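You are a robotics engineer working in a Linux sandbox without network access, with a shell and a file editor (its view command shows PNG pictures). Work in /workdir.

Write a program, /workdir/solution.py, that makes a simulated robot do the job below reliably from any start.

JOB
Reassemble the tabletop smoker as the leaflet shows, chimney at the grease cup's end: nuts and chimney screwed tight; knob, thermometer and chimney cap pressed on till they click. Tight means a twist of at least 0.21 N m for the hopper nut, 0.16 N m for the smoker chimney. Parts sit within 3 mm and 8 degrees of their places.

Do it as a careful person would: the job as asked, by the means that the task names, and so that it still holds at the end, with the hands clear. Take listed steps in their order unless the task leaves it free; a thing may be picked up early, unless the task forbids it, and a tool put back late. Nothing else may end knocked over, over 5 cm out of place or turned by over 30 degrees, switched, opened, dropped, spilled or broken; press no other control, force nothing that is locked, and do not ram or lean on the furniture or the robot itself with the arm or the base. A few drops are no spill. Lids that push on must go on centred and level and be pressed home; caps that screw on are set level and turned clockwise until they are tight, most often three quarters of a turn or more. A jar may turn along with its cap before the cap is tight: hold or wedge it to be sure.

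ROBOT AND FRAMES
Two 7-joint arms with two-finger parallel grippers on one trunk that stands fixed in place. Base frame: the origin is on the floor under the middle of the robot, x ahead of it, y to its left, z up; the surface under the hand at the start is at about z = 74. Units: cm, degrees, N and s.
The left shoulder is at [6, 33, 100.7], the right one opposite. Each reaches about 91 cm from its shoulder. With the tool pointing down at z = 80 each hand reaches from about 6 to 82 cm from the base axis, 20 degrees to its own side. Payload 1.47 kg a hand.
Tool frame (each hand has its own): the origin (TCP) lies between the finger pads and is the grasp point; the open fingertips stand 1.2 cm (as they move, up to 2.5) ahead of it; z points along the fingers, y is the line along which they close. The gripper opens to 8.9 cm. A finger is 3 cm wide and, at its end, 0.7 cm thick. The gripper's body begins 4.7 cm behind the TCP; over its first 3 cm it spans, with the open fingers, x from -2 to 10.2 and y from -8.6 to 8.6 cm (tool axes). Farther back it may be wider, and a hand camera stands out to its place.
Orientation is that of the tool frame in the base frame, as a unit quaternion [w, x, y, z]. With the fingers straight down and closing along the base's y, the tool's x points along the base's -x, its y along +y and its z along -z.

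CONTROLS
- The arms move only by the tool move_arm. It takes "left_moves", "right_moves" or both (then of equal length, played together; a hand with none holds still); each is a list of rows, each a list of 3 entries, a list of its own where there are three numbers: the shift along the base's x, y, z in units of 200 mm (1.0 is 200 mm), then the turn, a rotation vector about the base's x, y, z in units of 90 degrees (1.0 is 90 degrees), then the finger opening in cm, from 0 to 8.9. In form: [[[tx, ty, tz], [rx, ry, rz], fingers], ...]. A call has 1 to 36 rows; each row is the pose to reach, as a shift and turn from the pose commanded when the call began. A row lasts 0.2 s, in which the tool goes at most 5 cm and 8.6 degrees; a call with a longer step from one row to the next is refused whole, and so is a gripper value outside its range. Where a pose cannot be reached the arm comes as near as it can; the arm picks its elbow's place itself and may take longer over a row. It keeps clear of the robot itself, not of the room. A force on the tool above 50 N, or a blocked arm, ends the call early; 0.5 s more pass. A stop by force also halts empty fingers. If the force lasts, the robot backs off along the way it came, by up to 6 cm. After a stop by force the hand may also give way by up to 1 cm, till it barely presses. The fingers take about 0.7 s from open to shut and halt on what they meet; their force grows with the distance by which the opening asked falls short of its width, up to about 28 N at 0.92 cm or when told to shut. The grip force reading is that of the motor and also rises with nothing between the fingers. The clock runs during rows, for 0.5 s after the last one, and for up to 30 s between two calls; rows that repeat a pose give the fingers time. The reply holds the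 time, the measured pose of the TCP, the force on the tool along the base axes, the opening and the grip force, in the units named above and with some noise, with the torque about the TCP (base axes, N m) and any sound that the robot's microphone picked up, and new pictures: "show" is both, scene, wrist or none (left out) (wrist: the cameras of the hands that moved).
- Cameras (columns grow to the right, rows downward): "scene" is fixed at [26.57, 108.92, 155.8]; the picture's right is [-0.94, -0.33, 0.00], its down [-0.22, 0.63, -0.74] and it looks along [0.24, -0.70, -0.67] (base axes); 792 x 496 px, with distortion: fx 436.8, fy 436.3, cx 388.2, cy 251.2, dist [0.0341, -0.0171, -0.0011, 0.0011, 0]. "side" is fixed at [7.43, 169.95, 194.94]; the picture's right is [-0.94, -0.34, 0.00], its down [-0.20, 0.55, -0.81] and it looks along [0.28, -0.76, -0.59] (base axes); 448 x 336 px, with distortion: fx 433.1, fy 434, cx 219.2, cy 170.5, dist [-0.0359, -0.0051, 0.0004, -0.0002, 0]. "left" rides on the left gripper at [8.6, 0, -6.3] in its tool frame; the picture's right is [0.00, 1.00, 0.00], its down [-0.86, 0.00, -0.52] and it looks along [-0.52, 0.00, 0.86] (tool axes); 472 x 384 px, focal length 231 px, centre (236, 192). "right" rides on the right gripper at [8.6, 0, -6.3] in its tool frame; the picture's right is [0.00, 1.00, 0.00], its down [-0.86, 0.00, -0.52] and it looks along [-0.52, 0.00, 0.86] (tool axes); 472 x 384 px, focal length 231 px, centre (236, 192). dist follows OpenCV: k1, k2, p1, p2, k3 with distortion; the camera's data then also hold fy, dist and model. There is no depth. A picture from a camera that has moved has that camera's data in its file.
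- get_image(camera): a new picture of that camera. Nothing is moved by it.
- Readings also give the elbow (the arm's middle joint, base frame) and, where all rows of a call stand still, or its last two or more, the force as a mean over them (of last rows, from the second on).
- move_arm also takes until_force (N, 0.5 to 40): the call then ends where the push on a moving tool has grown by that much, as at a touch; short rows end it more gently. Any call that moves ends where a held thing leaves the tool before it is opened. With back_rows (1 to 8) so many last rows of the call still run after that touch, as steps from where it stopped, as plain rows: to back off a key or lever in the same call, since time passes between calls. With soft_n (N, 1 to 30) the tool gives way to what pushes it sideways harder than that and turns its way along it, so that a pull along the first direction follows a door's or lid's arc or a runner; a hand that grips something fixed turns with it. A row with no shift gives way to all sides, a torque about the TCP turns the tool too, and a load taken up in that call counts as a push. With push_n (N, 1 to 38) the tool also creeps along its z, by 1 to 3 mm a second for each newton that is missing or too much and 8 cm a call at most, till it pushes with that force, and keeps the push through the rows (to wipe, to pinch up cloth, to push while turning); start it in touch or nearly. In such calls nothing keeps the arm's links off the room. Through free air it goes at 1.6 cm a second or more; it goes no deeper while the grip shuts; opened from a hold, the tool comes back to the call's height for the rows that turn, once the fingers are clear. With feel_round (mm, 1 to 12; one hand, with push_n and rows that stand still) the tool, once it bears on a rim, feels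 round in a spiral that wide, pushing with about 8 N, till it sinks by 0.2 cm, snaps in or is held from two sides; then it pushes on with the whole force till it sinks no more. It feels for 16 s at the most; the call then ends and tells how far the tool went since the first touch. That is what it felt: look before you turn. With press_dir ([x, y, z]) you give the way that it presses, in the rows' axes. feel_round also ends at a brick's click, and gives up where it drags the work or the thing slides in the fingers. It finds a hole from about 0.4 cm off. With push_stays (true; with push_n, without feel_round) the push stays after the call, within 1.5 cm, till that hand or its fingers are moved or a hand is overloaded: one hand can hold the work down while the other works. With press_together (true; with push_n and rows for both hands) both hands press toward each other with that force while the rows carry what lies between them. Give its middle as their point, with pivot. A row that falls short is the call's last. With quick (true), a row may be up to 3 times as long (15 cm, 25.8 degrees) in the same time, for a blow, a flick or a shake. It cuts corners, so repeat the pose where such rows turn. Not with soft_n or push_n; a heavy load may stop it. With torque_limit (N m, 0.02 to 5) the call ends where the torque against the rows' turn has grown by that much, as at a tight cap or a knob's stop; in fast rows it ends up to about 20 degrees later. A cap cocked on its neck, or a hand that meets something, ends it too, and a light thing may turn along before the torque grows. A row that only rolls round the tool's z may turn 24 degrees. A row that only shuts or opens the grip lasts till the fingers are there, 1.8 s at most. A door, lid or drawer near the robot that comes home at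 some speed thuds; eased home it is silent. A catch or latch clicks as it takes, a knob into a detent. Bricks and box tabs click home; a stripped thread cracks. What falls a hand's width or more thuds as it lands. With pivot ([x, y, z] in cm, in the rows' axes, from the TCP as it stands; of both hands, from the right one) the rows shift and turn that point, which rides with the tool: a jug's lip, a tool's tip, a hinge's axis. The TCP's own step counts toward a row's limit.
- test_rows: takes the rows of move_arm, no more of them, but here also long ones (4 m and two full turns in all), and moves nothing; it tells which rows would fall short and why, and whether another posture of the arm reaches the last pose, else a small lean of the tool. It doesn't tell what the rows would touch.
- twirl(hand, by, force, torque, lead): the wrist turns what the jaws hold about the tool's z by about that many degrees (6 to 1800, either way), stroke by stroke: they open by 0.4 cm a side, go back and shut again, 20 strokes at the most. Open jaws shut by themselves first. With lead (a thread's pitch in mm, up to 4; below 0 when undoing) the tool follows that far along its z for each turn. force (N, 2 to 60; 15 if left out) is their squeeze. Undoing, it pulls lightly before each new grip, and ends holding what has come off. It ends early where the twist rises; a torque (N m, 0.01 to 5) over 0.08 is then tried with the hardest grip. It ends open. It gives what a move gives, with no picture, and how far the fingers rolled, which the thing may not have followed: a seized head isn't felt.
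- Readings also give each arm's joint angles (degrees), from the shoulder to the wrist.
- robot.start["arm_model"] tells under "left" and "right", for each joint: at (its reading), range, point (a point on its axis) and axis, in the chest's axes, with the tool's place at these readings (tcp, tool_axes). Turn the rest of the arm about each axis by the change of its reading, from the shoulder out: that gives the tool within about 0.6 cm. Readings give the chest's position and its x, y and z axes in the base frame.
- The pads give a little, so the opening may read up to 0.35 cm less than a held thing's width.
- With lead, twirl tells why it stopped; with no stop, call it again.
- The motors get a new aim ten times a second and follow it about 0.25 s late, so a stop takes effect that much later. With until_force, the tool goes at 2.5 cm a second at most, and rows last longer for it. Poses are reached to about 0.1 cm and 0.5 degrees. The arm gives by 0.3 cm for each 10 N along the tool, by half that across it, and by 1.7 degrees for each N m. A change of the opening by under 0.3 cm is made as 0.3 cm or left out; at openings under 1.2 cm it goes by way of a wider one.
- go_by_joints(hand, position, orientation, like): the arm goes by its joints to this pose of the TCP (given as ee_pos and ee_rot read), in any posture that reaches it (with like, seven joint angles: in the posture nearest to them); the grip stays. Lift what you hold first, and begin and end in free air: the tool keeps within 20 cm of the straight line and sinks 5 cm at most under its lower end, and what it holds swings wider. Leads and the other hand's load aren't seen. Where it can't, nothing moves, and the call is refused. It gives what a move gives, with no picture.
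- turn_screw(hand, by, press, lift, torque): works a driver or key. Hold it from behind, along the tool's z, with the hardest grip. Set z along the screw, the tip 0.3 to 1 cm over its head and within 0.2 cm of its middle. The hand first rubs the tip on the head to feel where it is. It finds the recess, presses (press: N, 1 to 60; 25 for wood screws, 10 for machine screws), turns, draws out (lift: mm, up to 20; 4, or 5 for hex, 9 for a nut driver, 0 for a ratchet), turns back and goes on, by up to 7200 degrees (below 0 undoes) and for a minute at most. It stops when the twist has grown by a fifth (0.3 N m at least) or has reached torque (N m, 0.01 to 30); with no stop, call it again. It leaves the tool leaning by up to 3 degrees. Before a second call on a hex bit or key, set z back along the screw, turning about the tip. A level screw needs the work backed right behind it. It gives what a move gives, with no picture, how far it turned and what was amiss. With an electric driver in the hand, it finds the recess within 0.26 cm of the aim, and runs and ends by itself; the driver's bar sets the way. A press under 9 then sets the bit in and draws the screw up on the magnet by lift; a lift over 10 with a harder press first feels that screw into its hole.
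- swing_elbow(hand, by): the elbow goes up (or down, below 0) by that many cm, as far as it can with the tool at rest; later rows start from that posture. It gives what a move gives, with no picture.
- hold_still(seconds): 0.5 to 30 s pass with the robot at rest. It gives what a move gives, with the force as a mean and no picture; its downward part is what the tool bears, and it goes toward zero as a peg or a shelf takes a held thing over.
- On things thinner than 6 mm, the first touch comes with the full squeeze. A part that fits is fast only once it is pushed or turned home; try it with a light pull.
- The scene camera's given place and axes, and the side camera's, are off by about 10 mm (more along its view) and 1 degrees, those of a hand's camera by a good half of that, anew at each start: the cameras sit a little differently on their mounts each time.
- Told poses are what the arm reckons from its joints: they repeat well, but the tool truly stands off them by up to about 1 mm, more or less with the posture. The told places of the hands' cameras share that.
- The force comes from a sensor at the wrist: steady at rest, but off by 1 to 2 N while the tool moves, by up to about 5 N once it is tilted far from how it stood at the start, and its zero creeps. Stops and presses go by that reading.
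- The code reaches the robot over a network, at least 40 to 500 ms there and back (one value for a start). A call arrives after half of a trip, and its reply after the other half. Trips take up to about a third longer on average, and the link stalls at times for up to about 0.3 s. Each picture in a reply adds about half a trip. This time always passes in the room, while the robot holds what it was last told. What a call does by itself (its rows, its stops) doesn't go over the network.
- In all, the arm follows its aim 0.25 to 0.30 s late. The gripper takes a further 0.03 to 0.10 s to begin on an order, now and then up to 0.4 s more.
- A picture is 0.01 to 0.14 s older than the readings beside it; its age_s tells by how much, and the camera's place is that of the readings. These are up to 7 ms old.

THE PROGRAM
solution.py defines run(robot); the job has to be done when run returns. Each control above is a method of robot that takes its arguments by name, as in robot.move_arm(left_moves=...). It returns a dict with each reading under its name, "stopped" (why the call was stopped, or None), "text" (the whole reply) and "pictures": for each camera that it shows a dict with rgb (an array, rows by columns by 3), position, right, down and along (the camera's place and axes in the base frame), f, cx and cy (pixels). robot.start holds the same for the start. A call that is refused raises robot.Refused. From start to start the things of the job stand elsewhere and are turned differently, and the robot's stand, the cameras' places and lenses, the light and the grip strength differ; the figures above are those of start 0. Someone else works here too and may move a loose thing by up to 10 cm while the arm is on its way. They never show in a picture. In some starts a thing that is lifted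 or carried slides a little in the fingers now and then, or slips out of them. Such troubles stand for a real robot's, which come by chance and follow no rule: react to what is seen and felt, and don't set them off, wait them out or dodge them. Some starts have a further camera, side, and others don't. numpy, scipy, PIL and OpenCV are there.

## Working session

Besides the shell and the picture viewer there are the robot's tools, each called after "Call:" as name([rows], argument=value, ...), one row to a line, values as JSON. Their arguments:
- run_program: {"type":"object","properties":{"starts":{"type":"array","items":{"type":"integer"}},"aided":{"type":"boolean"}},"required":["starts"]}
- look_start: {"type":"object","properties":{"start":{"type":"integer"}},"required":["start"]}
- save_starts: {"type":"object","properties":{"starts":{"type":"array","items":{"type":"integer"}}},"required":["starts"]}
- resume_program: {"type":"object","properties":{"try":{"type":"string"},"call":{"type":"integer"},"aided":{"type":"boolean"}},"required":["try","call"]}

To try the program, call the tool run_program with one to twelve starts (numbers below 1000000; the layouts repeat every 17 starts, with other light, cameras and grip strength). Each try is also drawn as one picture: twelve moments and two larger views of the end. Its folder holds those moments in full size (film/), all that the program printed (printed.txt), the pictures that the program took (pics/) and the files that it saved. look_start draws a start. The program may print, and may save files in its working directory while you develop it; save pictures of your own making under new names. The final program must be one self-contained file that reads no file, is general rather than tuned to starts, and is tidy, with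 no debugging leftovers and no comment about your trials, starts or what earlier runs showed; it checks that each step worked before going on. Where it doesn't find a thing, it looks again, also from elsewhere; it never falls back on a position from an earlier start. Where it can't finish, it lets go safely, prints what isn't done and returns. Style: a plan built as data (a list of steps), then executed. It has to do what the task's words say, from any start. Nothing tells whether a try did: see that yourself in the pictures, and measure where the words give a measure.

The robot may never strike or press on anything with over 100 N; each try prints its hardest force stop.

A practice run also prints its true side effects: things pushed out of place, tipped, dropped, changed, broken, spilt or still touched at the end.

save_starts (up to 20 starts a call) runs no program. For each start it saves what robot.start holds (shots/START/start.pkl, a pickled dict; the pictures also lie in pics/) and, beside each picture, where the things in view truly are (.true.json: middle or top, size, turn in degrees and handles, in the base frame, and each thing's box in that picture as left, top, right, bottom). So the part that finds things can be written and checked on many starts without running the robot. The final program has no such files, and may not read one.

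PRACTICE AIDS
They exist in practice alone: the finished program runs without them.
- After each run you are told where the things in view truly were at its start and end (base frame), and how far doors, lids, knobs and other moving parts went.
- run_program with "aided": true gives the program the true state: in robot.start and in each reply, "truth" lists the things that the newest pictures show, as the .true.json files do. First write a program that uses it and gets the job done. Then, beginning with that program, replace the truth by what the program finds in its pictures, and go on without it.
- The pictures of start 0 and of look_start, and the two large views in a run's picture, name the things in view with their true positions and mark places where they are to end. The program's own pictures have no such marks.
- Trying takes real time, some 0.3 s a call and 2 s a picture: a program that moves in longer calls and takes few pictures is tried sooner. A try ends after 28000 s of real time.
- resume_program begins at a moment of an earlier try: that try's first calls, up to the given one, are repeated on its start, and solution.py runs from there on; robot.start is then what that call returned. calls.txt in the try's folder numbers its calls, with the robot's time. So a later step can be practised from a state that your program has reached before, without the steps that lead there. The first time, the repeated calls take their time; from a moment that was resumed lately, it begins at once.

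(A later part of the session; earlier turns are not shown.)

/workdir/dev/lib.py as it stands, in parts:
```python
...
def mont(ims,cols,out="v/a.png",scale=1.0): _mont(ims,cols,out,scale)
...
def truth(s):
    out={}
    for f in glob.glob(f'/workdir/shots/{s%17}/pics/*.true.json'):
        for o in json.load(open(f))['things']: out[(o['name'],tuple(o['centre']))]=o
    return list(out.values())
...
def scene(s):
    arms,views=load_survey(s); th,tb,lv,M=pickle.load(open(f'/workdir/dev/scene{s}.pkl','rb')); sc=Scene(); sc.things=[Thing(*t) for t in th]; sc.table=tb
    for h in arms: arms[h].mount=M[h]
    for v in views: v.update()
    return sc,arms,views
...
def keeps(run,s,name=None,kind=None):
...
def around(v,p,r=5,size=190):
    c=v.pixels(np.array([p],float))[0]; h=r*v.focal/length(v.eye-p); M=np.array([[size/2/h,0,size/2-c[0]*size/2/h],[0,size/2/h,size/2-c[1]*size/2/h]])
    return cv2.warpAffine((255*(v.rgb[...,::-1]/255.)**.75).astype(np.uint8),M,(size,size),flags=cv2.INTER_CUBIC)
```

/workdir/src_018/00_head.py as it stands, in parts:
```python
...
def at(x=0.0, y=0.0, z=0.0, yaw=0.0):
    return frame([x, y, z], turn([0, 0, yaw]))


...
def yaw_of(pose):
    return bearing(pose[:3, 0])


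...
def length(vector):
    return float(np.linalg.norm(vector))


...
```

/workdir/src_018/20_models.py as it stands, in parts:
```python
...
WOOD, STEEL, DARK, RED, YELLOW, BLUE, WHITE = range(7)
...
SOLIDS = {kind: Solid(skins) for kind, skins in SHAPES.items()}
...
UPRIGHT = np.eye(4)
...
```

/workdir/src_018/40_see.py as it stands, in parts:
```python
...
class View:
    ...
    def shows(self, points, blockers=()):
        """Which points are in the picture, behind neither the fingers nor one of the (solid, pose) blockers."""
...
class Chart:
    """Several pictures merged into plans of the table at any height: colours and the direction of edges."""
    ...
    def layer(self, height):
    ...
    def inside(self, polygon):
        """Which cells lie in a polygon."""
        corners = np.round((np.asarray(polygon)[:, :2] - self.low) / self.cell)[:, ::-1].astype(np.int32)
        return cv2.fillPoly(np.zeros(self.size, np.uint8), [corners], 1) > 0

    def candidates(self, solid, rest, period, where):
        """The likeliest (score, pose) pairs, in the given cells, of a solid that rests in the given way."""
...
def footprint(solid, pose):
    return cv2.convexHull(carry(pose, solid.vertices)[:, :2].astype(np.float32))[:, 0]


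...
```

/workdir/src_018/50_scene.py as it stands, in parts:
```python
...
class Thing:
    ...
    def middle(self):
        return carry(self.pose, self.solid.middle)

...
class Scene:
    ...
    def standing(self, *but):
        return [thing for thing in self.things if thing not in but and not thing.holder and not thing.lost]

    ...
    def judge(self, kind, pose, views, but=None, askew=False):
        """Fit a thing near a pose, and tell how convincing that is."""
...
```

```bash
cd /workdir && cat src/30_arm.py dev/log.py dev/drop.py dev/lib.py
```

```text
# ---------------------------------------------------------------- arms

FINGERS_DOWN = np.diag([-1.0, 1.0, -1.0])
CAMERA = frame([8.6, 0, -6.3], np.array([[0, 1, 0], [-0.855, 0, -0.5185], [-0.5185, 0, 0.855]]).T)
CAMERA_PITCH = 31.2
WIDE = 8.9
WRIST_BACK, WRIST_ASIDE = 24.7, 7.6
UPPER_ARM, FOREARM = 29.7, 35.2
NEAREST, FARTHEST = 19.0, 64.3


def tool_axes(roll, tilt=0.0):
    """The camera side faces away from the bearing `roll`; with a tilt the fingers point toward that bearing."""
    return turn([0, 0, roll]) @ turn([0, -tilt, 0]) @ FINGERS_DOWN


def roll_of(tools):
    """A tool's orientation is this roll about the vertical, followed by a lean."""
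    across, along = tools[..., :3, 0], tools[..., :3, 2]
    return bearing(-across - along * across[..., 2:] / (1.000001 - along[..., 2:]))


def lean_of(tool):
    axis = np.cross(-UP, tool[:3, 2])
    return unit(axis) * np.degrees(np.arctan2(length(axis), -tool[2, 2]))


class Arm:
    """One arm: knows what it reaches and turns lists of poses into rows."""

    def __init__(self, robot, side):
        self.robot, self.side = robot, side
        self.sign = 1 if side == "left" else -1
        self.shoulder = np.array(robot.start["chest position"]) + robot.start["arm_model"][side]["point"][0]
        self.opening, self.load, self.parked, self.clicked = WIDE, None, False, False
        self.mount, self.wood = np.eye(4), None
        self.read(robot.start)

    def read(self, reply):
        def reading(name):
            return np.array(reply[f"{self.side}_{name}"], float)

        self.reply = reply
        self.pose = frame(reading("ee_pos"), Rotation.from_quat(np.roll(reading("ee_rot"), -1)).as_matrix())
        self.aim = self.pose
        self.gap, self.joints, self.elbow = float(reading("opening")), reading("joint angles"), reading("elbow")
        self.force = reading("mean force" if f"{self.side}_mean force" in reply else "wrist_force")
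        self.torque = reading("wrist_torque")
        self.clicked |= "snap" in reply["text"] or "click" in reply["text"]
        near = self.middle_roll(self.pose) + self.sign * self.joints[6]
        self.roll = near + wrap(roll_of(self.pose) - near)

    def middle_roll(self, tools):
        """The roll at which the last joint is in the middle of its range; the elbow swings out across the chest."""
        azimuth = bearing(tools[..., :3, 3] - self.shoulder)
        return azimuth + 180 + self.sign * 45 * ramp(-self.sign * azimuth, 35, 65)

    def roll_for(self, tool):
        middle = self.middle_roll(tool)
        return middle + wrap(roll_of(tool) - middle)

    def wrist(self, tools):
        return tools[..., :3, 3] - WRIST_BACK * tools[..., :3, 2]

    def spans(self, tools):
        """How far the arm is stretched at these poses, and the level distance of the wrist from the shoulder."""
        along, wrist = tools[..., :3, 2], self.wrist(tools) - self.shoulder
        inward = unit(along * (wrist * along).sum(-1, keepdims=True) - wrist)
        return np.linalg.norm(wrist + WRIST_ASIDE * inward, axis=-1), np.linalg.norm(wrist[..., :2], axis=-1)

    def forearm(self, tools):
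        """Points along the forearm at these poses, with the elbow a little lower than the arm holds it."""
        stretch, share = self.spans(tools)[0][:, None, None], np.linspace(0, 0.6, 14)[:, None]
        bend = np.sqrt(np.maximum(UPPER_ARM ** 2 - ((UPPER_ARM ** 2 - FOREARM ** 2 + stretch ** 2) / (2 * stretch)) ** 2, 0))
        return self.wrist(tools)[:, None] * (1 - share) + self.shoulder * share + 0.75 * bend * ramp(share, 0.15, 0.6) * UP

    def strain(self, tools):
        """How awkward these poses are for the arm; infinite where they are out of its reach."""
        stretch, near = self.spans(tools)
        twist = np.abs(wrap(roll_of(tools) - self.middle_roll(tools)))
        across = ramp(-self.sign * bearing(tools[..., :3, 3] - self.shoulder), 45, 70)
        cost = 2 * ramp(stretch, 58, FARTHEST) + 2 * ramp(near, 25, NEAREST) + 4 * across
        cost += (twist / 120) ** 4 + twist / 400 + 3 * ramp(twist, 148, 158)
        return np.where((stretch < FARTHEST) & (near > NEAREST) & (twist < 168) & (tools[..., 2, 2] < -0.4), cost, np.inf)

    def within_reach(self, tool):
        """The pose, moved toward or away from the shoulder as far as the arm needs it."""
        outward = heading(bearing(self.wrist(tool) - self.shoulder))
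        for _ in range(4):
            stretch, near = self.spans(tool)
            tool = shifted(tool, outward * (max(NEAREST - near, 0) - max(stretch - FARTHEST, 0)))
        return tool

    def between(self, poses, step, angle):
        """Closely spaced (pose, unwrapped roll) pairs from the commanded pose through the given ones."""
        last, last_roll, path = self.aim, self.roll + wrap(roll_of(self.aim) - self.roll), []
        for pose in poses:
            lean0, lean1, change = lean_of(last), lean_of(pose), wrap(roll_of(pose) - last_roll)
            roll = last_roll + change if abs(change) < 25 else self.roll_for(pose)
            swing = np.hypot(length(lean1 - lean0), roll - last_roll)
            count = int(max(1, np.ceil(length(pose[:3, 3] - last[:3, 3]) / step), np.ceil(swing / angle)))
            for t in np.arange(1, count + 1) / count:
                now = last_roll + t * (roll - last_roll)
                axes = turn(lean0 + t * (lean1 - lean0)) @ tool_axes(now)
                path.append((frame(last[:3, 3] + t * (pose[:3, 3] - last[:3, 3]), axes), now))
            last, last_roll = pose, roll
        return path

    def play(self, rows, **options):
        """One call with a row for each (pose, opening); tells whether the hand got to the last one."""
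        moves = [[((pose[:3, 3] - self.aim[:3, 3]) / 20).tolist(), (turn_between(self.aim, pose) / 90).tolist(),
                  float(np.clip(opening, 0, WIDE))] for pose, opening in rows]
        self.parked, self.opening, last = False, moves[-1][2], rows[-1][0]
        self.read(self.robot.move_arm(**{self.side + "_moves": moves}, **options))
        arrived = not self.reply["stopped"] and close_to(self.pose, last, 1.2, 6)
        if arrived and not options.keys() & {"push_n", "show"}:
            self.aim = last
        elif "row's line" in self.reply["text"]:
            self.aim = shifted(last, (self.pose[2, 3] - last[2, 3]) * UP)
        return arrived

    def move(self, poses, opening=None, closing=None, step=4.5, angle=7.5, rest=0, **options):
        """Go through the poses; tells whether the hand got to the last one. `closing` sets the fingers there."""
        path = self.between(poses, step, angle)
        rows = [(*place, self.opening if opening is None else opening) for place in path + path[-1:] * rest]
        if closing is not None:
            rows.append((*path[-1], closing))
        while rows:
            count = max(1, sum(np.cumprod([abs(roll - self.roll) < 175 for _, roll, _ in rows[:36]])))
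            now, rows = rows[:count], rows[count:]
            if not self.play([(pose, fingers) for pose, _, fingers in now], **options):
                return False
        return True

    def stay(self, rows, opening=None, **options):
        return self.move([self.aim], opening, rest=rows - 1, **options)

    def rise(self, height, **options):
        return self.move([shifted(self.aim, height * UP)], **options)

    def raise_elbow(self):
        """Bring an elbow that has swung aside back over the line from the shoulder to the wrist."""
        if abs((self.elbow - self.shoulder) @ heading(bearing(self.wrist(self.pose) - self.shoulder) + 90)) > 9:
            self.read(self.robot.swing_elbow(hand=self.side, by=25))

    def straighten(self):
        """Take the plainest posture for the present pose."""
        like = self.joints * [0, 1, 0, 1, 0, 1, 1]
        like[0] = -self.sign * bearing(self.wrist(self.pose) - self.shoulder)
        with contextlib.suppress(self.robot.Refused):
            self.read(self.robot.go_by_joints(hand=self.side, position=self.reply[self.side + "_ee_pos"],
                                              orientation=self.reply[self.side + "_ee_rot"], like=like.tolist()))


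# ---- development only
import pickle as _pk, time as _time, sys as _sys
class _Log:
    def __init__(s,r):
        s._r=r; s.start=r.start; s.Refused=r.Refused; s._f=open('log.pkl','wb'); s._t=open('log.txt','w'); s._n=0; s._dump('start',{},r.start); s._t0=_time.time()
    def _dump(s,name,k,d):
        e=dict(d); e['pictures']={c:{**p,'rgb':cv2.imencode('.png',p['rgb'])[1]} for c,p in d.get('pictures',{}).items() if s._n<0}
        _pk.dump((name,k,e),s._f); s._f.flush()
    def note(s,*a):
        s._t.write('# '+' '.join(str(x) for x in a)+'\n'); s._t.flush()
    def keep(s,name,job,thing=None,views=(),host=None):
        T=job.scene.things
        _pk.dump(('keep',name,dict(n=s._n,things=[(t.kind,t.pose,t.seated) for t in T],thing=T.index(thing) if thing in T else None,host=T.index(host) if host in T else None,hold=thing.hold if thing is not None and thing.grip is not None else None,flags=[(t.lost,t.askew,t.holder and t.holder.side) for t in T],
          table=job.scene.table,level=job.scene.level,arms={a.side:(a.mount,a.wood) for a in job.arms},views=[(v.arm.side,v.tool,v.gap,v.told,v.focal,v.centre,cv2.imencode('.png',v.rgb)[1]) for v in views])),s._f); s._f.flush()
    def __getattr__(s,name):
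        def call(**k):
            s._n+=1
            try: d=getattr(s._r,name)(**k)
            except s.Refused as e:
                s._t.write(f'{s._n} {name} REFUSED {e}\n'); _pk.dump((name,k,str(e)),s._f); raise
            s._dump(name,k,d)
            h=k.get('hand') or k.get('camera') or ('left' if 'left_moves' in k else 'right' if 'right_moves' in k else '')
            o='right' if h=='left' else 'left' if h else 'zzz'
            txt=' | '.join(l.replace(h+'_','') for l in d['text'].split('\n') if not l.startswith((o+'_',o+' joints','chest',h+' joints',h+'_elbow',h+'_ee_rot')))
            kk={a:(len(b) if a.endswith('moves') else b) for a,b in k.items()}
            s._t.write(f'{s._n} [{_time.time()-s._t0:.0f}] {name} {kk} {txt}\n'); s._t.flush()
            return d
        return call
_persist=Job.persist
def _p(self,action):
    try: _persist(self,action)
    except Trouble as t:
        print('GAVE UP',t); LOG.note('GAVEUP',t); self.free_hands()
    except Exception:
        import traceback
        print('CRASH',traceback.format_exc()[-900:]); LOG.note('CRASH',traceback.format_exc()[-900:]); self.free_hands()
Job.persist=_p
ATTEMPTS=4
_run=run
def run(robot):
    global LOG
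    LOG=_Log(robot); c=_time.process_time()
    np.set_printoptions(suppress=True,linewidth=200)
    try: _run(LOG)
    finally: print('real %.0f cpu %.0f'%(_time.time()-LOG._t0,_time.process_time()-c))


# ---- practice only: let parts go on purpose
_NAMES={'pellet auger':'auger','auger motor':'motor','draft fan':'fan','small pellet hopper':'hopper','hopper guard':'guard','hopper cover':'cover','fire pot':'pot','burn plate':'plate','heat baffle':'baffle','small drip pan':'pan','half grate':'grate','grease cup':'cup','smoker hood':'hood','control knob':'knob','hopper nut':'nut'}
class _Over(BaseException): pass
_D={}
_travel=Hands.travel
def _t(self,arm,goal,opening=None):
    if arm.reply['time_s']>3000: raise _Over
    if 'rng' not in _D: _D['rng']=np.random.default_rng(int(abs(arm.mount[0,3])*1e6))
    th=arm.load
    if th and not hasattr(th,'dropped') and length((goal-arm.pose)[:2,3])>3 and _D['rng'].random()<(0.3 if th.kind not in('grate','pan','cover','hood') else 0.2):
        th.dropped=True; _D['watch']=th.kind
        path=flight(arm,goal,max(arm.opening,arm.gap),Relief(self.scene.blockers()),2.8,6.0); k=int(_D['rng'].integers(1,len(path)+1)); old=arm.opening
        arm.move(path[:k],step=4.2,angle=7.2); self.check_load(arm)
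        LOG.note('DROP',th.kind,'row %d/%d'%(k,len(path)),carry(arm.pose@th.hold,th.solid.middle).round(1),'smoker',self.scene.all('smoker')[0].pose[:2,3].round(1))
        arm.stay(3,arm.gap+0.8); arm.stay(3,old); self.check_load(arm)
    _travel(self,arm,goal,opening)
Hands.travel=_t
_look=Hands.look
def _l(self,arm):
    v=_look(self,arm); tr=arm.reply.get('truth') or []
    for o in (tr.get('things',[]) if isinstance(tr,dict) else tr):
        if _NAMES.get(o.get('name'))==_D.get('watch'):
            s=str((_D['watch'],o['centre'],o.get('yaw'),o.get('tilt')))
            if s not in _D and not arm.load: _D[s]=1; LOG.note('TRUTH',s)
    return v
Hands.look=_l
_install=Job.install
def _i(self,step,thing):
    need='hopper' if step.kind=='nut' else step.host
    if need!='smoker' and not self.scene.all(need)[0].seated: print('SKIP',step.kind); return
    _install(self,step,thing); LOG.note('DONE',step.kind,self.arms[0].reply['time_s'],self.arms[1].reply['time_s'])
Job.install=_i
_run2=run
def run(robot):
    try: _run2(robot)
    except _Over: print('TIME CAP')
import glob,time,pickle
for f in sorted(glob.glob('/workdir/src/[0-8]*.py')): exec(compile(open(f).read(),f,'exec'))
from tools.logs import read,decode
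def survey(s):
    return sorted(glob.glob(f'/workdir/runs/01[2-9]_start{s}')+glob.glob(f'/workdir/runs/0[2-9]?_start{s}'))[:1] or glob.glob(f'/workdir/runs/009_start{s}') + glob.glob(f'/workdir/runs/01[01]_start{s}')
class LOG:
    notes=[]; loud=False
    def note(*a):
        LOG.notes.append(a)
        if LOG.loud: print(*a)
    def keep(*a): pass
np.set_printoptions(suppress=True,linewidth=200)
from tools.mont import mont as _mont
def mont(ims,cols,out="v/a.png",scale=1.0): _mont(ims,cols,out,scale)
import json
def truth(s):
    out={}
    for f in glob.glob(f'/workdir/shots/{s%17}/pics/*.true.json'):
        for o in json.load(open(f))['things']: out[(o['name'],tuple(o['centre']))]=o
    return list(out.values())
KIND={'pellet auger':'auger','auger motor':'motor','draft fan':'fan','small pellet hopper':'hopper','hopper guard':'guard','hopper cover':'cover','fire pot':'pot','burn plate':'plate','heat baffle':'baffle','small drip pan':'pan','half grate':'grate','grease cup':'cup','smoker hood':'hood','control knob':'knob','hopper nut':'nut'}
class FakeRobot:
    def __init__(s,d): s.start=d
def load_survey(s,path=None):
    L=read(path or survey(s)[0]); rb=FakeRobot(L[0][2]); arms={h:Arm(rb,h) for h in('left','right')}; views=[]
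    for n,k,d in L:
        if n=='keep': break
        for h in arms:
            if h in d['pictures']: arms[h].read(decode(d)); views.append(View(arms[h]))
    try: M=pickle.load(open('/workdir/dev/mounts.pkl','rb'))
    except: M={}
    for h,a in arms.items():
        vs=[v for v in views if v.arm is a]
        a.mount=mount_from_features(vs)
        for v in vs: v.update()
        a.wood=wood_tone(vs)
    return arms,views
def draw(v,things,z=1,box=None,gamma=.75,sp=None):
    lo,hi=(np.array([0,0]),np.array([472,384])) if box is None else box
    im=cv2.resize((255*(v.rgb[lo[1]:hi[1],lo[0]:hi[0],::-1]/255.)**gamma).astype(np.uint8),None,fx=z,fy=z,interpolation=cv2.INTER_CUBIC)
    for k,(S,pose) in enumerate(things):
        P,D=S.outline_points(carry(inverse(pose),v.eye),sp or length(v.eye-pose[:3,3])/60/z)
        if not len(P): continue
        P=carry(pose,P); P=P[v.shows(P,[t for j,t in enumerate(things) if j!=k])]
        for p in (v.pixels(P)-lo+.5)*z-.5: cv2.circle(im,tuple(np.round(p).astype(int).tolist()),0,(0,255,0),-1)
    return im
def crop(v,S,pose,size=160,others=()):
    uv=v.pixels(carry(pose,S.vertices)); lo=np.maximum(uv.min(0)-8,0).astype(int); hi=np.minimum(uv.max(0)+8,[472,384]).astype(int)
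    if (hi-lo).min()<8: return np.zeros((8,8,3),np.uint8)
    return draw(v,[(S,pose),*others],size/(hi-lo).max(),(lo,hi))
def scene(s):
    arms,views=load_survey(s); th,tb,lv,M=pickle.load(open(f'/workdir/dev/scene{s}.pkl','rb')); sc=Scene(); sc.things=[Thing(*t) for t in th]; sc.table=tb
    for h in arms: arms[h].mount=M[h]
    for v in views: v.update()
    return sc,arms,views
class _A: pass
class Keep: pass
def keeps(run,s,name=None,kind=None):
    out=[]
    for n,k,d in read(glob.glob(f'/workdir/runs/{run}_start{s}*')[0] if not glob.glob(f'/workdir/runs/{run}_start{s}') else f'/workdir/runs/{run}_start{s}'):
        if n!='keep' or (name and k not in name.split(',')): continue
        if kind and (d['thing'] is None or d['things'][d['thing']][0]!=kind): continue
        K=Keep(); K.name=k; K.n=d['n']; K.s=s; K.hold=d['hold']; sc=K.scene=Scene(); sc.table=d['table']; sc.level=d['level']
        for kd,p,f in d['things']: t=Thing(kd,p); t.seated=f; sc.things.append(t)
        K.thing=None if d['thing'] is None else sc.things[d['thing']]; K.host=None if d['host'] is None else sc.things[d['host']]
        K.arms={}
        for h,(m,w) in d['arms'].items(): a=K.arms[h]=_A(); a.mount=m; a.wood=w; a.side=h
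        K.views=[]
        for h,tool,gap,told,f,c,png in d['views']:
            v=View.__new__(View); v.arm=K.arms[h]; v.tool=tool; v.gap=gap; v.told=told; v.focal=f; v.centre=c; v.rgb=cv2.imdecode(png,1); v.update(); K.views.append(v)
        out.append(K)
    return out
def cropb(v,S,pose,size=400,others=(),plain=False,pad=10):
    uv=v.pixels(carry(pose,S.vertices)); lo=np.maximum(uv.min(0)-pad,0).astype(int); hi=np.minimum(uv.max(0)+pad,[472,384]).astype(int)
    if (hi-lo).min()<8: return np.zeros((8,8,3),np.uint8)
    z=size/(hi-lo).max(); im=draw(v,[],z,(lo,hi),gamma=.65)
    if not plain:
        for S2,p2 in [(S,pose),*others]:
            P,_=S2.outline_points(carry(inverse(p2),v.eye),length(v.eye-pose[:3,3])/231*7/z); P=carry(p2,P); P=P[v.shows(P)]
            for p in (v.pixels(P)-lo+.5)*z-.5: cv2.rectangle(im,tuple(np.floor(p).astype(int).tolist()),tuple((np.floor(p)+1).astype(int).tolist()),(0,255,0),-1)
    return im

def plan_scene(s):
    import os
    rb=FakeRobot(pickle.load(open(f'/workdir/shots/{s%17}/start.pkl','rb'))); arms=[Arm(rb,h) for h in('left','right')]
    th,tb,lv,M=pickle.load(open(f'/workdir/dev/scene{s}.pkl','rb')); sc=Scene(); sc.things=[Thing(*t) for t in th]; sc.table=tb
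    return sc,arms
def mkviews(arms,raw):
    out=[]
    for h,tool,gap,told,f,c,png in raw:
        v=View.__new__(View); v.arm=arms[h]; v.tool=tool; v.gap=gap; v.told=told; v.focal=f; v.centre=c; v.rgb=cv2.imdecode(png,1); v.update(); out.append(v)
    return out
_C=[]
def case(i):
    if not _C: _C.extend(pickle.load(open('/workdir/dev/cases.pkl','rb')))
    c=_C[i]; d=c['first']; K=Keep(); K.__dict__.update(c); sc=K.scene=Scene(); sc.table=d['table']; sc.level=d['level']
    for (kd,p,f),(lost,askew,holder) in zip(d['things'],d['flags']): t=Thing(kd,p.copy()); t.seated=f; t.lost=lost; t.askew=askew; sc.things.append(t)
    K.thing=sc.things[c['thing']]; K.arms={}
    for h,(m,w) in d['arms'].items(): a=K.arms[h]=_A(); a.mount=m; a.wood=w; a.side=h
    K.views=mkviews(K.arms,c['pool']); K.takes=[mkviews(K.arms,t) for t in c['takes']]
    K.true=None if not c['truth'] else min(c['truth'],key=lambda t:length(np.array(t[0][:2])-K.thing.middle[:2]))
    return K
def around(v,p,r=5,size=190):
    c=v.pixels(np.array([p],float))[0]; h=r*v.focal/length(v.eye-p); M=np.array([[size/2/h,0,size/2-c[0]*size/2/h],[0,size/2/h,size/2-c[1]*size/2/h]])
    return cv2.warpAffine((255*(v.rgb[...,::-1]/255.)**.75).astype(np.uint8),M,(size,size),flags=cv2.INTER_CUBIC)
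```

```bash
cd /workdir && ls runs | grep 018 | tr '\n' ' '; for s in 52 55; do echo == $s; grep '^#' runs/018_start$s/log.txt | grep -n 'SCREW\|STROKE\|CREEP\|TROUBLE' | awk '/SCREW nut/{c++} {print}' | cut -c1-100 | awk '{ if ($0 ~ /CREEP/) printf "%s ", $3; else if ($0 ~ /STROKE/ && $0 ~ /True/) {} else print "\n" $0 }' | head -60; done
```

```text
018_start51 018_start52 018_start53 018_start54 018_start55 018_start58 018_start59 018_start61 018_start63 018_start64 018_start66 018_start67 == 52

21:# TROUBLE the fan slipped out of the fingers

33:# TROUBLE no arm gets a hold of the fan

44:# TROUBLE no arm gets a hold of the fan

55:# TROUBLE no arm gets a hold of the fan

62:# TROUBLE the motor slipped out of the fingers

111:# SCREW nut right span 170 tilt 0 high 0.90

124:# STROKE 12 False 131 [-0.2 -0.3 -0.2] -0.12 z 0.19 [-0.05 -0.02]
0.13 0.11 0.19 0.19 0.24 
130:# STROKE 13 False 1 [ 0.3 -0.8 -0.5] -0.08 z 0.14 [-0.05 -0.02]
0.15 0.20 0.13 0.10 0.03 
136:# STROKE 14 False 3 [-1.2 -1.3  0.8] -0.12 z 0.14 [-0.05 -0.03]
0.13 0.13 0.06 0.03 0.04 
142:# STROKE 15 False 3 [-0.9  0.1  0.4] -0.08 z 0.13 [-0.06 -0.04]
0.19 0.15 0.09 0.06 0.02 
148:# STROKE 16 False 4 [0.1 0.4 0. ] -0.11 z 0.13 [-0.07 -0.04]
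0.17 0.13 0.07 0.01 -0.06 
154:# STROKE 17 False 0 [-0.3 -0.5  0.4] -0.06 z 0.12 [-0.07 -0.03]
0.19 0.14 0.15 0.09 0.02 
160:# STROKE 18 False 2 [-1.9 -1.   1.2] -0.05 z 0.12 [-0.07 -0.04]
0.19 0.12 0.13 0.09 0.02 
166:# STROKE 19 False 1 [-0.4 -0.2  0. ] -0.08 z 0.11 [-0.08 -0.04]
0.20 0.16 0.16 0.12 0.08 
172:# STROKE 20 False 1 [-0.1 -1.2  0.6] -0.06 z 0.11 [-0.08 -0.04]
0.19 0.21 0.12 0.12 0.03 
178:# STROKE 21 False 1 [0.1 0.4 0.2] -0.05 z 0.10 [-0.08 -0.05]
0.23 0.20 0.15 0.11 0.04 
184:# STROKE 22 False 1 [0.7 0.1 0. ] -0.04 z 0.10 [-0.08 -0.05]
0.21 0.19 0.18 0.14 0.11 
190:# STROKE 23 False 1 [-0.4  0.7 -0.2] -0.07 z 0.09 [-0.08 -0.05]
0.17 0.18 0.13 0.07 0.03 
196:# STROKE 24 False 3 [ 0.6 -0.3 -0.2] -0.09 z 0.09 [-0.08 -0.04]
0.19 0.18 0.13 0.08 0.05 
202:# TROUBLE the nut does not get tight

203:# SCREW nut right span 160 tilt 0 high 0.08

204:# STROKE 0 False 14 [ 0.5  1.8 -0.1] -0.09 z 0.08 [0. 0.]
0.24 0.30 
219:# SCREW nut right span 160 tilt 0 high 0.74

233:# STROKE 13 False 100 [0.2 0.6 0.1] -0.13 z 0.02 [-0.03  0.03]
0.08 0.12 0.20 0.15 0.25 
239:# STROKE 14 False 22 [-0.1 -0.2 -0.2] -0.10 z 0.00 [-0.03  0.03]
0.29 
277:# TROUBLE the pot slipped out of the fingers

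321:# TROUBLE the plate slipped out of the fingers

392:# TROUBLE the plate does not go into its place

443:# TROUBLE the plate does not go into its place

493:# TROUBLE the plate does not go into its place
== 55

44:# TROUBLE the fingers did not close on the fan

53:# TROUBLE the fingers did not close on the fan

63:# TROUBLE the fingers did not close on the fan

71:# TROUBLE the fan slipped out of the fingers

79:# TROUBLE the motor slipped out of the fingers

88:# TROUBLE the motor slipped out of the fingers

135:# SCREW nut right span 160 tilt 0 high 0.80

149:# STROKE 13 False 92 [0.7 1.1 0. ] -0.07 z 0.08 [0.06 0.03]
0.03 0.10 0.19 0.16 0.22 
155:# STROKE 14 False 16 [-1.2 -0.2 -0.2] -0.09 z 0.04 [0.07 0.03]
0.22 0.21 0.25 0.16 0.17 
161:# STROKE 15 False 1 [-0.2 -0.9  0.6] -0.11 z 0.03 [0.06 0.03]
0.17 0.07 0.04 0.06 0.04 
167:# STROKE 16 False 1 [-0.7 -0.9  0.7] -0.14 z 0.03 [0.06 0.03]
0.12 0.03 0.09 0.03 -0.02 
173:# STROKE 17 False 0 [-0.8 -0.7  0.8] -0.11 z 0.02 [0.05 0.02]
0.10 0.14 0.12 0.08 0.03 
179:# STROKE 18 False 1 [-1.4 -0.5  2.2] -0.17 z 0.02 [0.05 0.02]
0.17 0.09 -0.00 0.02 0.00 
185:# STROKE 19 False 3 [-0.4 -0.1  0. ] -0.17 z 0.01 [0.04 0.01]
0.12 0.00 -0.03 -0.06 0.04 
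191:# STROKE 20 False 2 [-1.1 -1.2  1. ] -0.15 z 0.01 [0.04 0.01]
0.04 0.05 0.00 0.02 -0.05 
197:# STROKE 21 False 3 [-0.8  0.1  0.9] -0.21 z 0.00 [0.03 0.  ]
0.10 0.05 0.05 -0.04 0.06 
203:# STROKE 22 False 1 [0.3 0.  0.9] -0.19 z 0.00 [0.02 0.  ]
0.17 0.08 0.08 -0.01 -0.05 
209:# STROKE 23 False 1 [-0.3  0.1  0.1] -0.16 z 0.00 [0.03 0.  ]
0.13 0.13 0.06 0.03 -0.06 
215:# STROKE 24 False 1 [ 1.2 -0.2  0.1] -0.17 z 0.00 [0.02 0.  ]
0.10 0.05 0.07 0.02 -0.11 
221:# STROKE 25 False 4 [0.4 0.4 0.2] -0.19 z 0.00 [0.03 0.  ]
0.04 0.15 0.16 0.20 0.26 
235:# SCREW nut right span 160 tilt 0 high 0.80

249:# STROKE 13 False 98 [-0.1  0.2 -0. ] -0.13 z 0.08 [0.08 0.04]
0.15 0.17 0.20 0.15 0.23 
255:# STROKE 14 False 2 [ 0.4 -0.5 -0. ] -0.11 z 0.04 [0.08 0.05]
0.18 0.13 0.09 0.00 0.01 
261:# STROKE 15 False 0 [ 1.1 -0.5  0.1] -0.12 z 0.03 [0.08 0.04]
0.16 0.13 0.11 0.06 0.02 
267:# STROKE 16 False 1 [ 1.5 -0.4 -0. ] -0.12 z 0.03 [0.09 0.04]
0.18 0.07 0.14 0.08 0.07 
273:# STROKE 17 False 1 [-0.1 -0.  -0. ] -0.09 z 0.02 [0.1  0.04]
0.18 0.14 0.10 0.09 0.01 
279:# STROKE 18 False 0 [-0.1 -0.8  0.4] -0.13 z 0.02 [0.1  0.04]
0.19 0.13 0.15 0.04 0.07 
285:# STROKE 19 False 2 [ 0.8 -0.8 -0.2] -0.08 z 0.02 [0.1  0.03]
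0.20 0.11 0.02 0.10 0.06 
291:# STROKE 20 False 1 [ 0.  -0.3 -0. ] -0.09 z 0.01 [0.11 0.02]
0.16 0.17 0.03 0.09 0.07 
297:# STROKE 21 False 0 [-0.3 -0.7  0.7] -0.06 z 0.01 [0.11 0.02]
```

```bash
cd /workdir && grep -n 'STROKE 13' runs/018_start55/log.txt | head -2; awk '/SCREW nut/{c++} c==1 && /STROKE 12/{p=1} p{print; n++} n>42{exit}' runs/018_start55/log.txt | cut -c1-420
```

```text
496:# STROKE 13 False 92 [0.7 1.1 0. ] -0.07 z 0.08 [0.06 0.03]
734:# STROKE 13 False 98 [-0.1  0.2 -0. ] -0.13 z 0.08 [0.08 0.04]
# STROKE 12 True 160 [ 0.2 -0.1  0.2] 0.01 z 0.13 [0.06 0.03]
346 [2231] move_arm {'right_moves': 12, 'quick': True} time_s: 857.9 | ee_pos: [64.26, -5.56, 91.16] | wrist_force: [0.5, 0.2, 0.0] | mean force: [0.36, 0.15, 0.07] | wrist_torque: [-0.06, 0.03, -0.01] | opening: 2.85 | gripper_force: 27.8 | joint angles: [33.0, 38.0, -11.5, 73.3, 7.5, 69.4, -88.7]
347 [2243] move_arm {'right_moves': 14, 'quick': True, 'torque_limit': 0.14} time_s: 860.5 | ee_pos: [64.27, -5.57, 91.13] | wrist_force: [1.2, 1.3, 0.1] | wrist_torque: [-0.15, -0.08, -0.08] | opening: 2.8 | gripper_force: 28.2 | joint angles: [44.4, 40.6, -29.1, 73.1, 19.6, 70.9, -3.6] | stopped in row 10 (right hand): the torque grew by the amount asked; the commanded pose is now the measured one
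# STROKE 13 False 92 [0.7 1.1 0. ] -0.07 z 0.08 [0.06 0.03]
348 [2248] move_arm {'right_moves': 3} time_s: 861.7 | ee_pos: [64.27, -5.57, 91.13] | wrist_force: [0.7, 0.4, 0.1] | mean force: [0.34, 0.39, 0.19] | wrist_torque: [-0.05, 0.07, 0.02] | opening: 2.8 | gripper_force: 27.8 | joint angles: [44.6, 40.7, -29.4, 73.1, 19.8, 70.9, -1.3]
# CREEP 0.03
349 [2252] move_arm {'right_moves': 3} time_s: 862.9 | ee_pos: [64.27, -5.57, 91.13] | wrist_force: [0.7, 0.3, 0.1] | mean force: [0.37, 0.23, 0.33] | wrist_torque: [-0.04, 0.14, 0.09] | opening: 2.8 | gripper_force: 27.8 | joint angles: [44.8, 40.7, -29.7, 73.1, 20.0, 71.0, 0.9]
# CREEP 0.10
350 [2256] move_arm {'right_moves': 3} time_s: 864.1 | ee_pos: [64.27, -5.57, 91.13] | wrist_force: [-0.6, 0.1, 0.6] | mean force: [0.25, 0.04, 0.17] | wrist_torque: [-0.04, 0.01, 0.18] | opening: 2.8 | gripper_force: 28.1 | joint angles: [45.1, 40.8, -30.1, 73.1, 20.3, 71.0, 3.3]
# CREEP 0.19
351 [2261] move_arm {'right_moves': 3} time_s: 865.3 | ee_pos: [64.27, -5.57, 91.13] | wrist_force: [1.7, 0.3, 0.1] | mean force: [0.65, 0.08, 0.23] | wrist_torque: [-0.03, 0.0, 0.15] | opening: 2.8 | gripper_force: 28.4 | joint angles: [45.3, 40.9, -30.5, 73.1, 20.5, 71.1, 5.7]
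# CREEP 0.16
352 [2267] move_arm {'right_moves': 3} time_s: 866.5 | ee_pos: [64.27, -5.57, 91.13] | wrist_force: [1.6, 0.5, 0.0] | mean force: [0.58, -0.06, 0.09] | wrist_torque: [-0.12, 0.03, 0.21] | opening: 2.8 | gripper_force: 27.7 | joint angles: [45.5, 41.0, -30.8, 73.1, 20.7, 71.1, 7.8]
# CREEP 0.22
353 [2274] move_arm {'right_moves': 9, 'quick': True} time_s: 869.2 | ee_pos: [64.28, -5.56, 91.22] | wrist_force: [-1.2, -0.6, 1.1] | mean force: [-0.01, 0.06, 0.3] | wrist_torque: [0.02, -0.04, 0.05] | opening: 2.88 | gripper_force: 28.0 | joint angles: [31.8, 38.2, -9.8, 72.4, 6.4, 70.1, -88.3]
354 [2278] move_arm {'right_moves': 14, 'quick': True, 'torque_limit': 0.14} time_s: 870.3 | ee_pos: [64.24, -5.47, 91.17] | wrist_force: [-0.7, 0.0, -0.1] | wrist_torque: [-0.06, -0.13, -0.1] | opening: 2.8 | gripper_force: 28.0 | joint angles: [33.2, 38.4, -12.0, 72.6, 8.0, 70.0, -73.5] | stopped in row 3 (right hand): the torque grew by the amount asked; the commanded pose is now the measured one
# STROKE 14 False 16 [-1.2 -0.2 -0.2] -0.09 z 0.04 [0.07 0.03]
355 [2282] move_arm {'right_moves': 3} time_s: 871.7 | ee_pos: [64.24, -5.44, 91.16] | wrist_force: [1.9, 1.1, 0.1] | mean force: [0.72, 0.5, 0.15] | wrist_torque: [-0.04, 0.15, 0.21] | opening: 2.8 | gripper_force: 27.9 | joint angles: [33.4, 38.4, -12.2, 72.6, 8.2, 70.0, -71.6]
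# CREEP 0.22
356 [2290] move_arm {'right_moves': 3} time_s: 873.7 | ee_pos: [64.25, -5.42, 91.16] | wrist_force: [-0.6, -0.1, 0.2] | mean force: [0.51, 0.37, 0.1] | wrist_torque: [-0.06, -0.17, 0.2] | opening: 2.85 | gripper_force: 27.4 | joint angles: [33.7, 38.5, -12.5, 72.6, 8.5, 70.0, -69.3]
# CREEP 0.21
357 [2296] move_arm {'right_moves': 3} time_s: 874.9 | ee_pos: [64.26, -5.42, 91.16] | wrist_force: [1.5, 0.9, 0.4] | mean force: [1.03, 0.58, 0.18] | wrist_torque: [-0.01, 0.13, 0.24] | opening: 2.85 | gripper_force: 28.1 | joint angles: [33.9, 38.5, -12.8, 72.5, 8.7, 70.1, -67.2]
# CREEP 0.25
358 [2302] move_arm {'right_moves': 3} time_s: 876.1 | ee_pos: [64.27, -5.45, 91.15] | wrist_force: [1.6, 1.1, -0.4] | mean force: [0.46, 0.57, 0.01] | wrist_torque: [0.02, 0.1, 0.15] | opening: 2.88 | gripper_force: 27.8 | joint angles: [34.0, 38.5, -13.2, 72.5, 9.0, 70.1, -64.8]
# CREEP 0.16
359 [2306] move_arm {'right_moves': 3} time_s: 877.4 | ee_pos: [64.28, -5.45, 91.14] | wrist_force: [1.4, 0.6, -0.5] | mean force: [0.2, 0.37, 0.08] | wrist_torque: [0.03, 0.1, 0.16] | opening: 2.88 | gripper_force: 27.7 | joint angles: [34.3, 38.6, -13.6, 72.5, 9.3, 70.1, -62.4]
# CREEP 0.17
360 [2310] move_arm {'right_moves': 6, 'quick': True} time_s: 879.4 | ee_pos: [64.25, -5.54, 91.32] | wrist_force: [1.5, 0.5, 0.1] | mean force: [1.06, 0.52, 0.13] | wrist_torque: [-0.09, 0.17, 0.02] | opening: 2.88 | gripper_force: 27.8 | joint angles: [30.8, 37.6, -8.2, 73.2, 5.2, 69.4, -88.2]
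361 [2312] move_arm {'right_moves': 14, 'quick': True, 'torque_limit': 0.14} time_s: 880.3 | ee_pos: [64.26, -5.59, 91.31] | wrist_force: [0.3, -0.7, 0.7] | wrist_torque: [-0.08, 0.14, -0.12] | opening: 2.88 | gripper_force: 28.3 | joint angles: [30.5, 37.6, -7.9, 73.2, 5.0, 69.4, -87.2] | stopped in row 2 (right hand): the torque grew by the amount asked; the commanded pose is now the measured one
# STROKE 15 False 1 [-0.2 -0.9  0.6] -0.11 z 0.03 [0.06 0.03]
362 [2316] move_arm {'right_moves': 3} time_s: 881.5 | ee_pos: [64.25, -5.54, 91.31] | wrist_force: [-0.4, -0.9, 1.1] | mean force: [0.82, -0.93, 0.27] | wrist_torque: [-0.05, 0.06, 0.16] | opening: 2.88 | gripper_force: 28.1 | joint angles: [30.8, 37.7, -8.2, 73.1, 5.1, 69.5, -85.3]
# CREEP 0.17
363 [2324] move_arm {'right_moves': 3} time_s: 883.5 | ee_pos: [64.24, -5.5, 91.31] | wrist_force: [1.0, 0.7, 1.0] | mean force: [0.36, 0.47, 0.79] | wrist_torque: [-0.03, -0.03, 0.06] | opening: 2.88 | gripper_force: 27.7 | joint angles: [31.1, 37.7, -8.5, 73.1, 5.3, 69.5, -82.8]
# CREEP 0.07
364 [2329] move_arm {'right_moves': 3} time_s: 884.7 | ee_pos: [64.24, -5.5, 91.3] | wrist_force: [-0.3, 0.1, 2.7] | mean force: [0.07, 0.25, 2.52] | wrist_torque: [-0.01, -0.07, 0.03] | opening: 2.88 | gripper_force: 27.6 | joint angles: [31.3, 37.8, -8.9, 73.1, 5.6, 69.5, -80.5]
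# CREEP 0.04
365 [2336] move_arm {'right_moves': 3} time_s: 885.9 | ee_pos: [64.24, -5.49, 91.29] | wrist_force: [0.4, 0.5, 2.6] | mean force: [0.34, 0.35, 2.56] | wrist_torque: [-0.05, 0.07, 0.05] | opening: 2.88 | gripper_force: 28.1 | joint angles: [31.6, 37.8, -9.3, 73.1, 5.9, 69.5, -77.9]
# CREEP 0.06
366 [2340] move_arm {'right_moves': 3} time_s: 887.1 | ee_pos: [64.24, -5.49, 91.27] | wrist_force: [0.4, 0.3, 2.8] | mean force: [0.42, 0.29, 2.68] | wrist_torque: [-0.05, 0.06, 0.03] | opening: 2.85 | gripper_force: 28.1 | joint angles: [31.8, 37.8, -9.7, 73.1, 6.1, 69.5, -75.6]
# CREEP 0.04
367 [2345] move_arm {'right_moves': 5, 'quick': True} time_s: 889.0 | ee_pos: [64.22, -5.47, 91.15] | wrist_force: [0.5, 2.0, 0.7] | mean force: [-0.1, 0.85, 0.58] | wrist_torque: [-0.01, 0.08, -0.05] | opening: 2.88 | gripper_force: 28.2 | joint angles: [30.0, 37.9, -7.0, 73.0, 4.7, 69.5, -87.5]
368 [2348] move_arm {'right_moves': 14, 'quick': True, 'torque_limit': 0.14} time_s: 889.8 | ee_pos: [64.27, -5.59, 91.08] | wrist_force: [-0.2, -0.7, 0.8] | wrist_torque: [-0.07, 0.09, -0.15] | opening: 2.88 | gripper_force: 27.9 | joint angles: [29.7, 37.9, -6.7, 73.0, 4.5, 69.5, -86.4] | stopped in row 2 (right hand): the torque grew by the amount asked; the commanded pose is now the measured one
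# STROKE 16 False 1 [-0.7 -0.9  0.7] -0.14 z 0.03 [0.06 0.03]
```

```bash
cd /workdir && grep '^#' runs/018_start55/log.txt | head -42 | cut -c1-250; cat dev/det2.py; cat > dev/t1.py <<'E'
from dev.lib import *
K=keeps('018',55,'survey')[0]
p=np.array([36,2.4,76.8])
vs=sorted(K.views,key=lambda v:length(v.eye-p))
vs=[v for v in vs if v.shows(p[None])[0]][:8]
mont([around(v,p,8,240) for v in vs],4)
print([ (t.kind,t.middle.round(1)) for t in K.scene.things if length(t.middle-p)<15 or t.kind=='fan'])
print([o for o in truth(55) if 'fan' in o['name']])
E
python -m dev.t1
```

```text
# FOUND [('hood', 0.58), ('smoker', 0.48)]
# FOUND [('cover', 0.63), ('grate', 0.58), ('grate', 0.53), ('pan', 0.57), ('guard', 0.59), ('hopper', 0.51), ('cradle', 0.51), ('baffle', 0.49), ('stand', 0.49)]
# FOUND [('leaflet', 0.47)]
# FOUND [('cap', 0.6), ('cup', 0.59), ('plate', 0.58), ('nut', 0.54), ('nut', 0.49), ('motor', 0.47), ('chimney', np.float64(0.49)), ('pot', 0.45), ('knob', 0.47), ('thermometer', 0.39)]
# FOUND [('auger', 0.55)]
# FOUND [('hood', 0.56), ('smoker', 0.48)]
# FOUND [('cover', 0.63), ('pan', 0.6), ('grate', 0.58), ('grate', 0.53), ('stand', 0.51), ('cradle', 0.51), ('guard', 0.5), ('baffle', 0.49), ('hopper', 0.47)]
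# FOUND [('leaflet', 0.47)]
# FOUND [('cup', 0.59), ('plate', 0.59), ('nut', 0.57), ('nut', 0.54), ('cap', 0.49), ('motor', 0.47), ('knob', 0.46), ('chimney', np.float64(0.49)), ('pot', 0.41), ('thermometer', 0.39)]
# FOUND [('auger', 0.55)]
# FOUND [('hood', 0.56), ('smoker', 0.48)]
# FOUND [('cover', 0.63), ('pan', 0.6), ('grate', 0.58), ('stand', 0.55), ('grate', 0.54), ('cradle', 0.51), ('guard', 0.5), ('baffle', 0.49), ('hopper', 0.47)]
# FOUND [('leaflet', 0.45)]
# FOUND [('cup', 0.59), ('plate', 0.59), ('nut', 0.57), ('nut', 0.54), ('cap', 0.49), ('motor', 0.47), ('knob', 0.46), ('chimney', np.float64(0.49)), ('pot', 0.41), ('thermometer', 0.41)]
# FOUND [('auger', 0.55)]
# HEMMED []
# take knob right tilt 0 cost 1.1
# OTHERS [(0.55, 0)]
# REFINE knob score 0.58 moved [-0.02 -0.02 -0.01] at [ 40.57 -37.99  74.83] tilt 0
# gap 3.00 of 2.95 force [0.08 0.03 0.2 ]
# SLIDE knob 0 [-0.01 -0.02 -0.03] [-0.  0.  0.] 0.72
# HOST smoker edges 0.52 [ 0.1 -0.   0. ]
# SEAT knob short 0.12 [0.4 0.1 0.4]
# PRESS knob 30 True 0.13
# DONE knob 166.8 242.2
# FIND fan [(0.44, array([60.3,  1.3, 84. ]), 17, True), (0.54, array([54.5,  7.5, 76.9]), 17, True)]
# FIND fan [(0.2, array([81.2, -5.6, 75. ]), 90, False), (0.35, array([54.7, 13.7, 78.4]), 91, True), (0.57, array([54.5,  5.6, 77.1]), 19, True)]
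# take fan right tilt 10 cost 11.7
# OTHERS []
# REFINE fan score 0.36 moved [ 0.42  2.52 -0.07] at [55.15  7.68 79.77] tilt 11
# take fan right tilt 4 cost 2.0
# OTHERS []
# REFINE fan score 0.54 moved [-0.25 -0.15 -2.22] at [54.89  7.56 77.56] tilt 10
# take fan right tilt 5 cost 4.1
# OTHERS []
# REFINE fan score 0.55 moved [-0.13 -1.29 -0.28] at [54.83  7.26 77.25] tilt 13
# take fan right tilt 6 cost 5.0
# OTHERS []
# REFINE fan score 0.54 moved [-0.01  0.68  0.32] at [54.85  7.49 77.62] tilt 7
# take fan right tilt 7 cost 4.4
# OTHERS []
# REFINE fan score 0.55 moved [-0.    0.21 -0.22] at [54.85  7.6  77.4 ] tilt 6
from dev.lib import *
import sys
def do(run,s):
    t=time.time(); K=keeps(run,s,'survey')[0]; views=K.views[:16] if '-a' not in sys.argv else K.views; sc=Scene(); LOG.notes=[]; ok=sc.survey(views); t1=time.time()
    scores=[x for n in LOG.notes if n[0]=='FOUND' for x in n[1]]
    sc.adjust(views,list(K.arms.values()))
    errs=[]
    for o in truth(s):
        k=KIND[o['name']]; ts=sc.all(k)
        if not ts: errs.append((k,np.array([99.,99]),0)); continue
        th=min(ts,key=lambda t:length(t.middle[:2]-o['centre'][:2])); e=th.middle[:2]-o['centre'][:2]; per=RESTS[k][0][1]
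        ey=wrap(yaw_of(th.pose)-o['yaw'],180) if per else 0
        errs.append((k,e,ey))
    sm=sc.all('smoker')[0].pose
    print(s,len(K.views),'%.0f+%.0fs'%(t1-t,time.time()-t1),ok,'lvl %.2f'%sc.level,'BAD',[(k,e.round(1).tolist(),round(y)) for k,e,y in errs if length(e)>.25 or abs(y)>2],
      'weak',[x for x in scores if x[1]<.42],flush=True)
    pickle.dump(([(t.kind,t.pose) for t in sc.things],sc.table,sc.level,{h:a.mount for h,a in K.arms.items()}),open(f'/workdir/dev/scene{s}.pkl','wb'))
if __name__=='__main__':
    for s in [int(a) for a in sys.argv[2:] if a[0]!='-']: do(sys.argv[1],s)
[('cup', array([32.6,  9.6, 76.3])), ('motor', array([30.2, -3.6, 76.2]))]
[{'name': 'draft fan', 'centre': [36.0, 2.4, 76.8], 'size': [5.6, 2.0, 5.6], 'yaw': 12.0, 'tilt': 0, 'foot_top_z': [74.0, 79.6], 'box': [114, 26, 162, 85]}]
```

View /workdir/v/a.png

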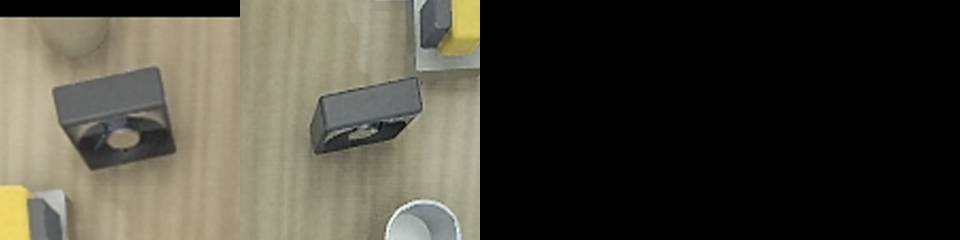

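```bash
cd /workdir && cat > dev/t1.py <<'E'
from dev.lib import *
K=keeps('018',55,'survey')[0]
sc=K.scene; views=K.views[:16]
small=("nut","motor","fan","knob","cup","pot","plate","cap","thermometer","chimney","auger")
sc.things=[t for t in sc.things if t.kind not in small]
low,high=sc.table.min(0)-6,sc.table.max(0)+6
chart=Chart(views,low,high,0.3)
chart.free = cv2.dilate(chart.inside(sc.table).astype(np.uint8), np.ones((3, 3))) > 0
for thing in sc.standing():
    if thing.kind != "cradle": chart.free &= ~chart.inside(footprint(thing.solid, thing.pose))
found=chart.candidates(SOLIDS['fan'],UPRIGHT,180,chart.free)
for s,p in found: g=sc.judge('fan',p,views); print(round(s,3),p[:2,3].round(1),round(yaw_of(p)),round(g.score,2),g.pose[:2,3].round(1))
g=sc.judge('fan',at(36,2.4,74,12),views); print(g)
print(sc.table)
i,j=((np.array([36,2.4])-low)/0.3).astype(int)
ims=[]
for h in (74,77,79.25):
    L=chart.layer(h)[:,i-40:i+40,j-40:j+40].astype(float)
    for im in (L[DARK]*2,L[WOOD]*2,np.hypot(L[7],L[8])*3): ims.append(cv2.cvtColor(cv2.resize(np.clip(im,0,255).astype(np.uint8),None,fx=3,fy=3),cv2.COLOR_GRAY2BGR))
mont(ims,3)
E
python -m dev.t1
```

```text
0.687 [ 26.4 -31.5] 85 0.1 [ 25.9 -31.6]
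0.666 [ 98.1 -20.1] 85 0.09 [ 97.9 -20.3]
0.63 [26.7  7.8] 95 0.15 [26.3  7.8]
0.627 [26.7  6. ] 95 0.09 [26.1  6.1]
0.627 [ 26.4 -28.2] 95 0.11 [ 25.9 -28.4]
0.619 [26.4 31.8] 85 0.12 [26.2 31.7]
0.612 [26.7 13.2] 85 0.07 [26.9 13.2]
0.607 [26.7 -8.1] 95 0.16 [26.3 -7.8]
0.602 [26.4 23.4] 85 0.12 [25.9 23.5]
0.588 [26.4 28.8] 85 0.13 [25.9 29.2]
Guess(score=0.6673872663242858, pose=array([[ 0.9772265 , -0.21219888,  0.        , 35.96374063],
       [ 0.21219888,  0.9772265 ,  0.        ,  2.31296573],
       [ 0.        ,  0.        ,  1.        , 74.        ],
       [ 0.        ,  0.        ,  0.        ,  1.        ]]), kind='fan', askew=False)
[[ 25.5 -60. ]
 [101.5 -60. ]
 [101.5  75.5]
 [ 25.5  75.5]]
```

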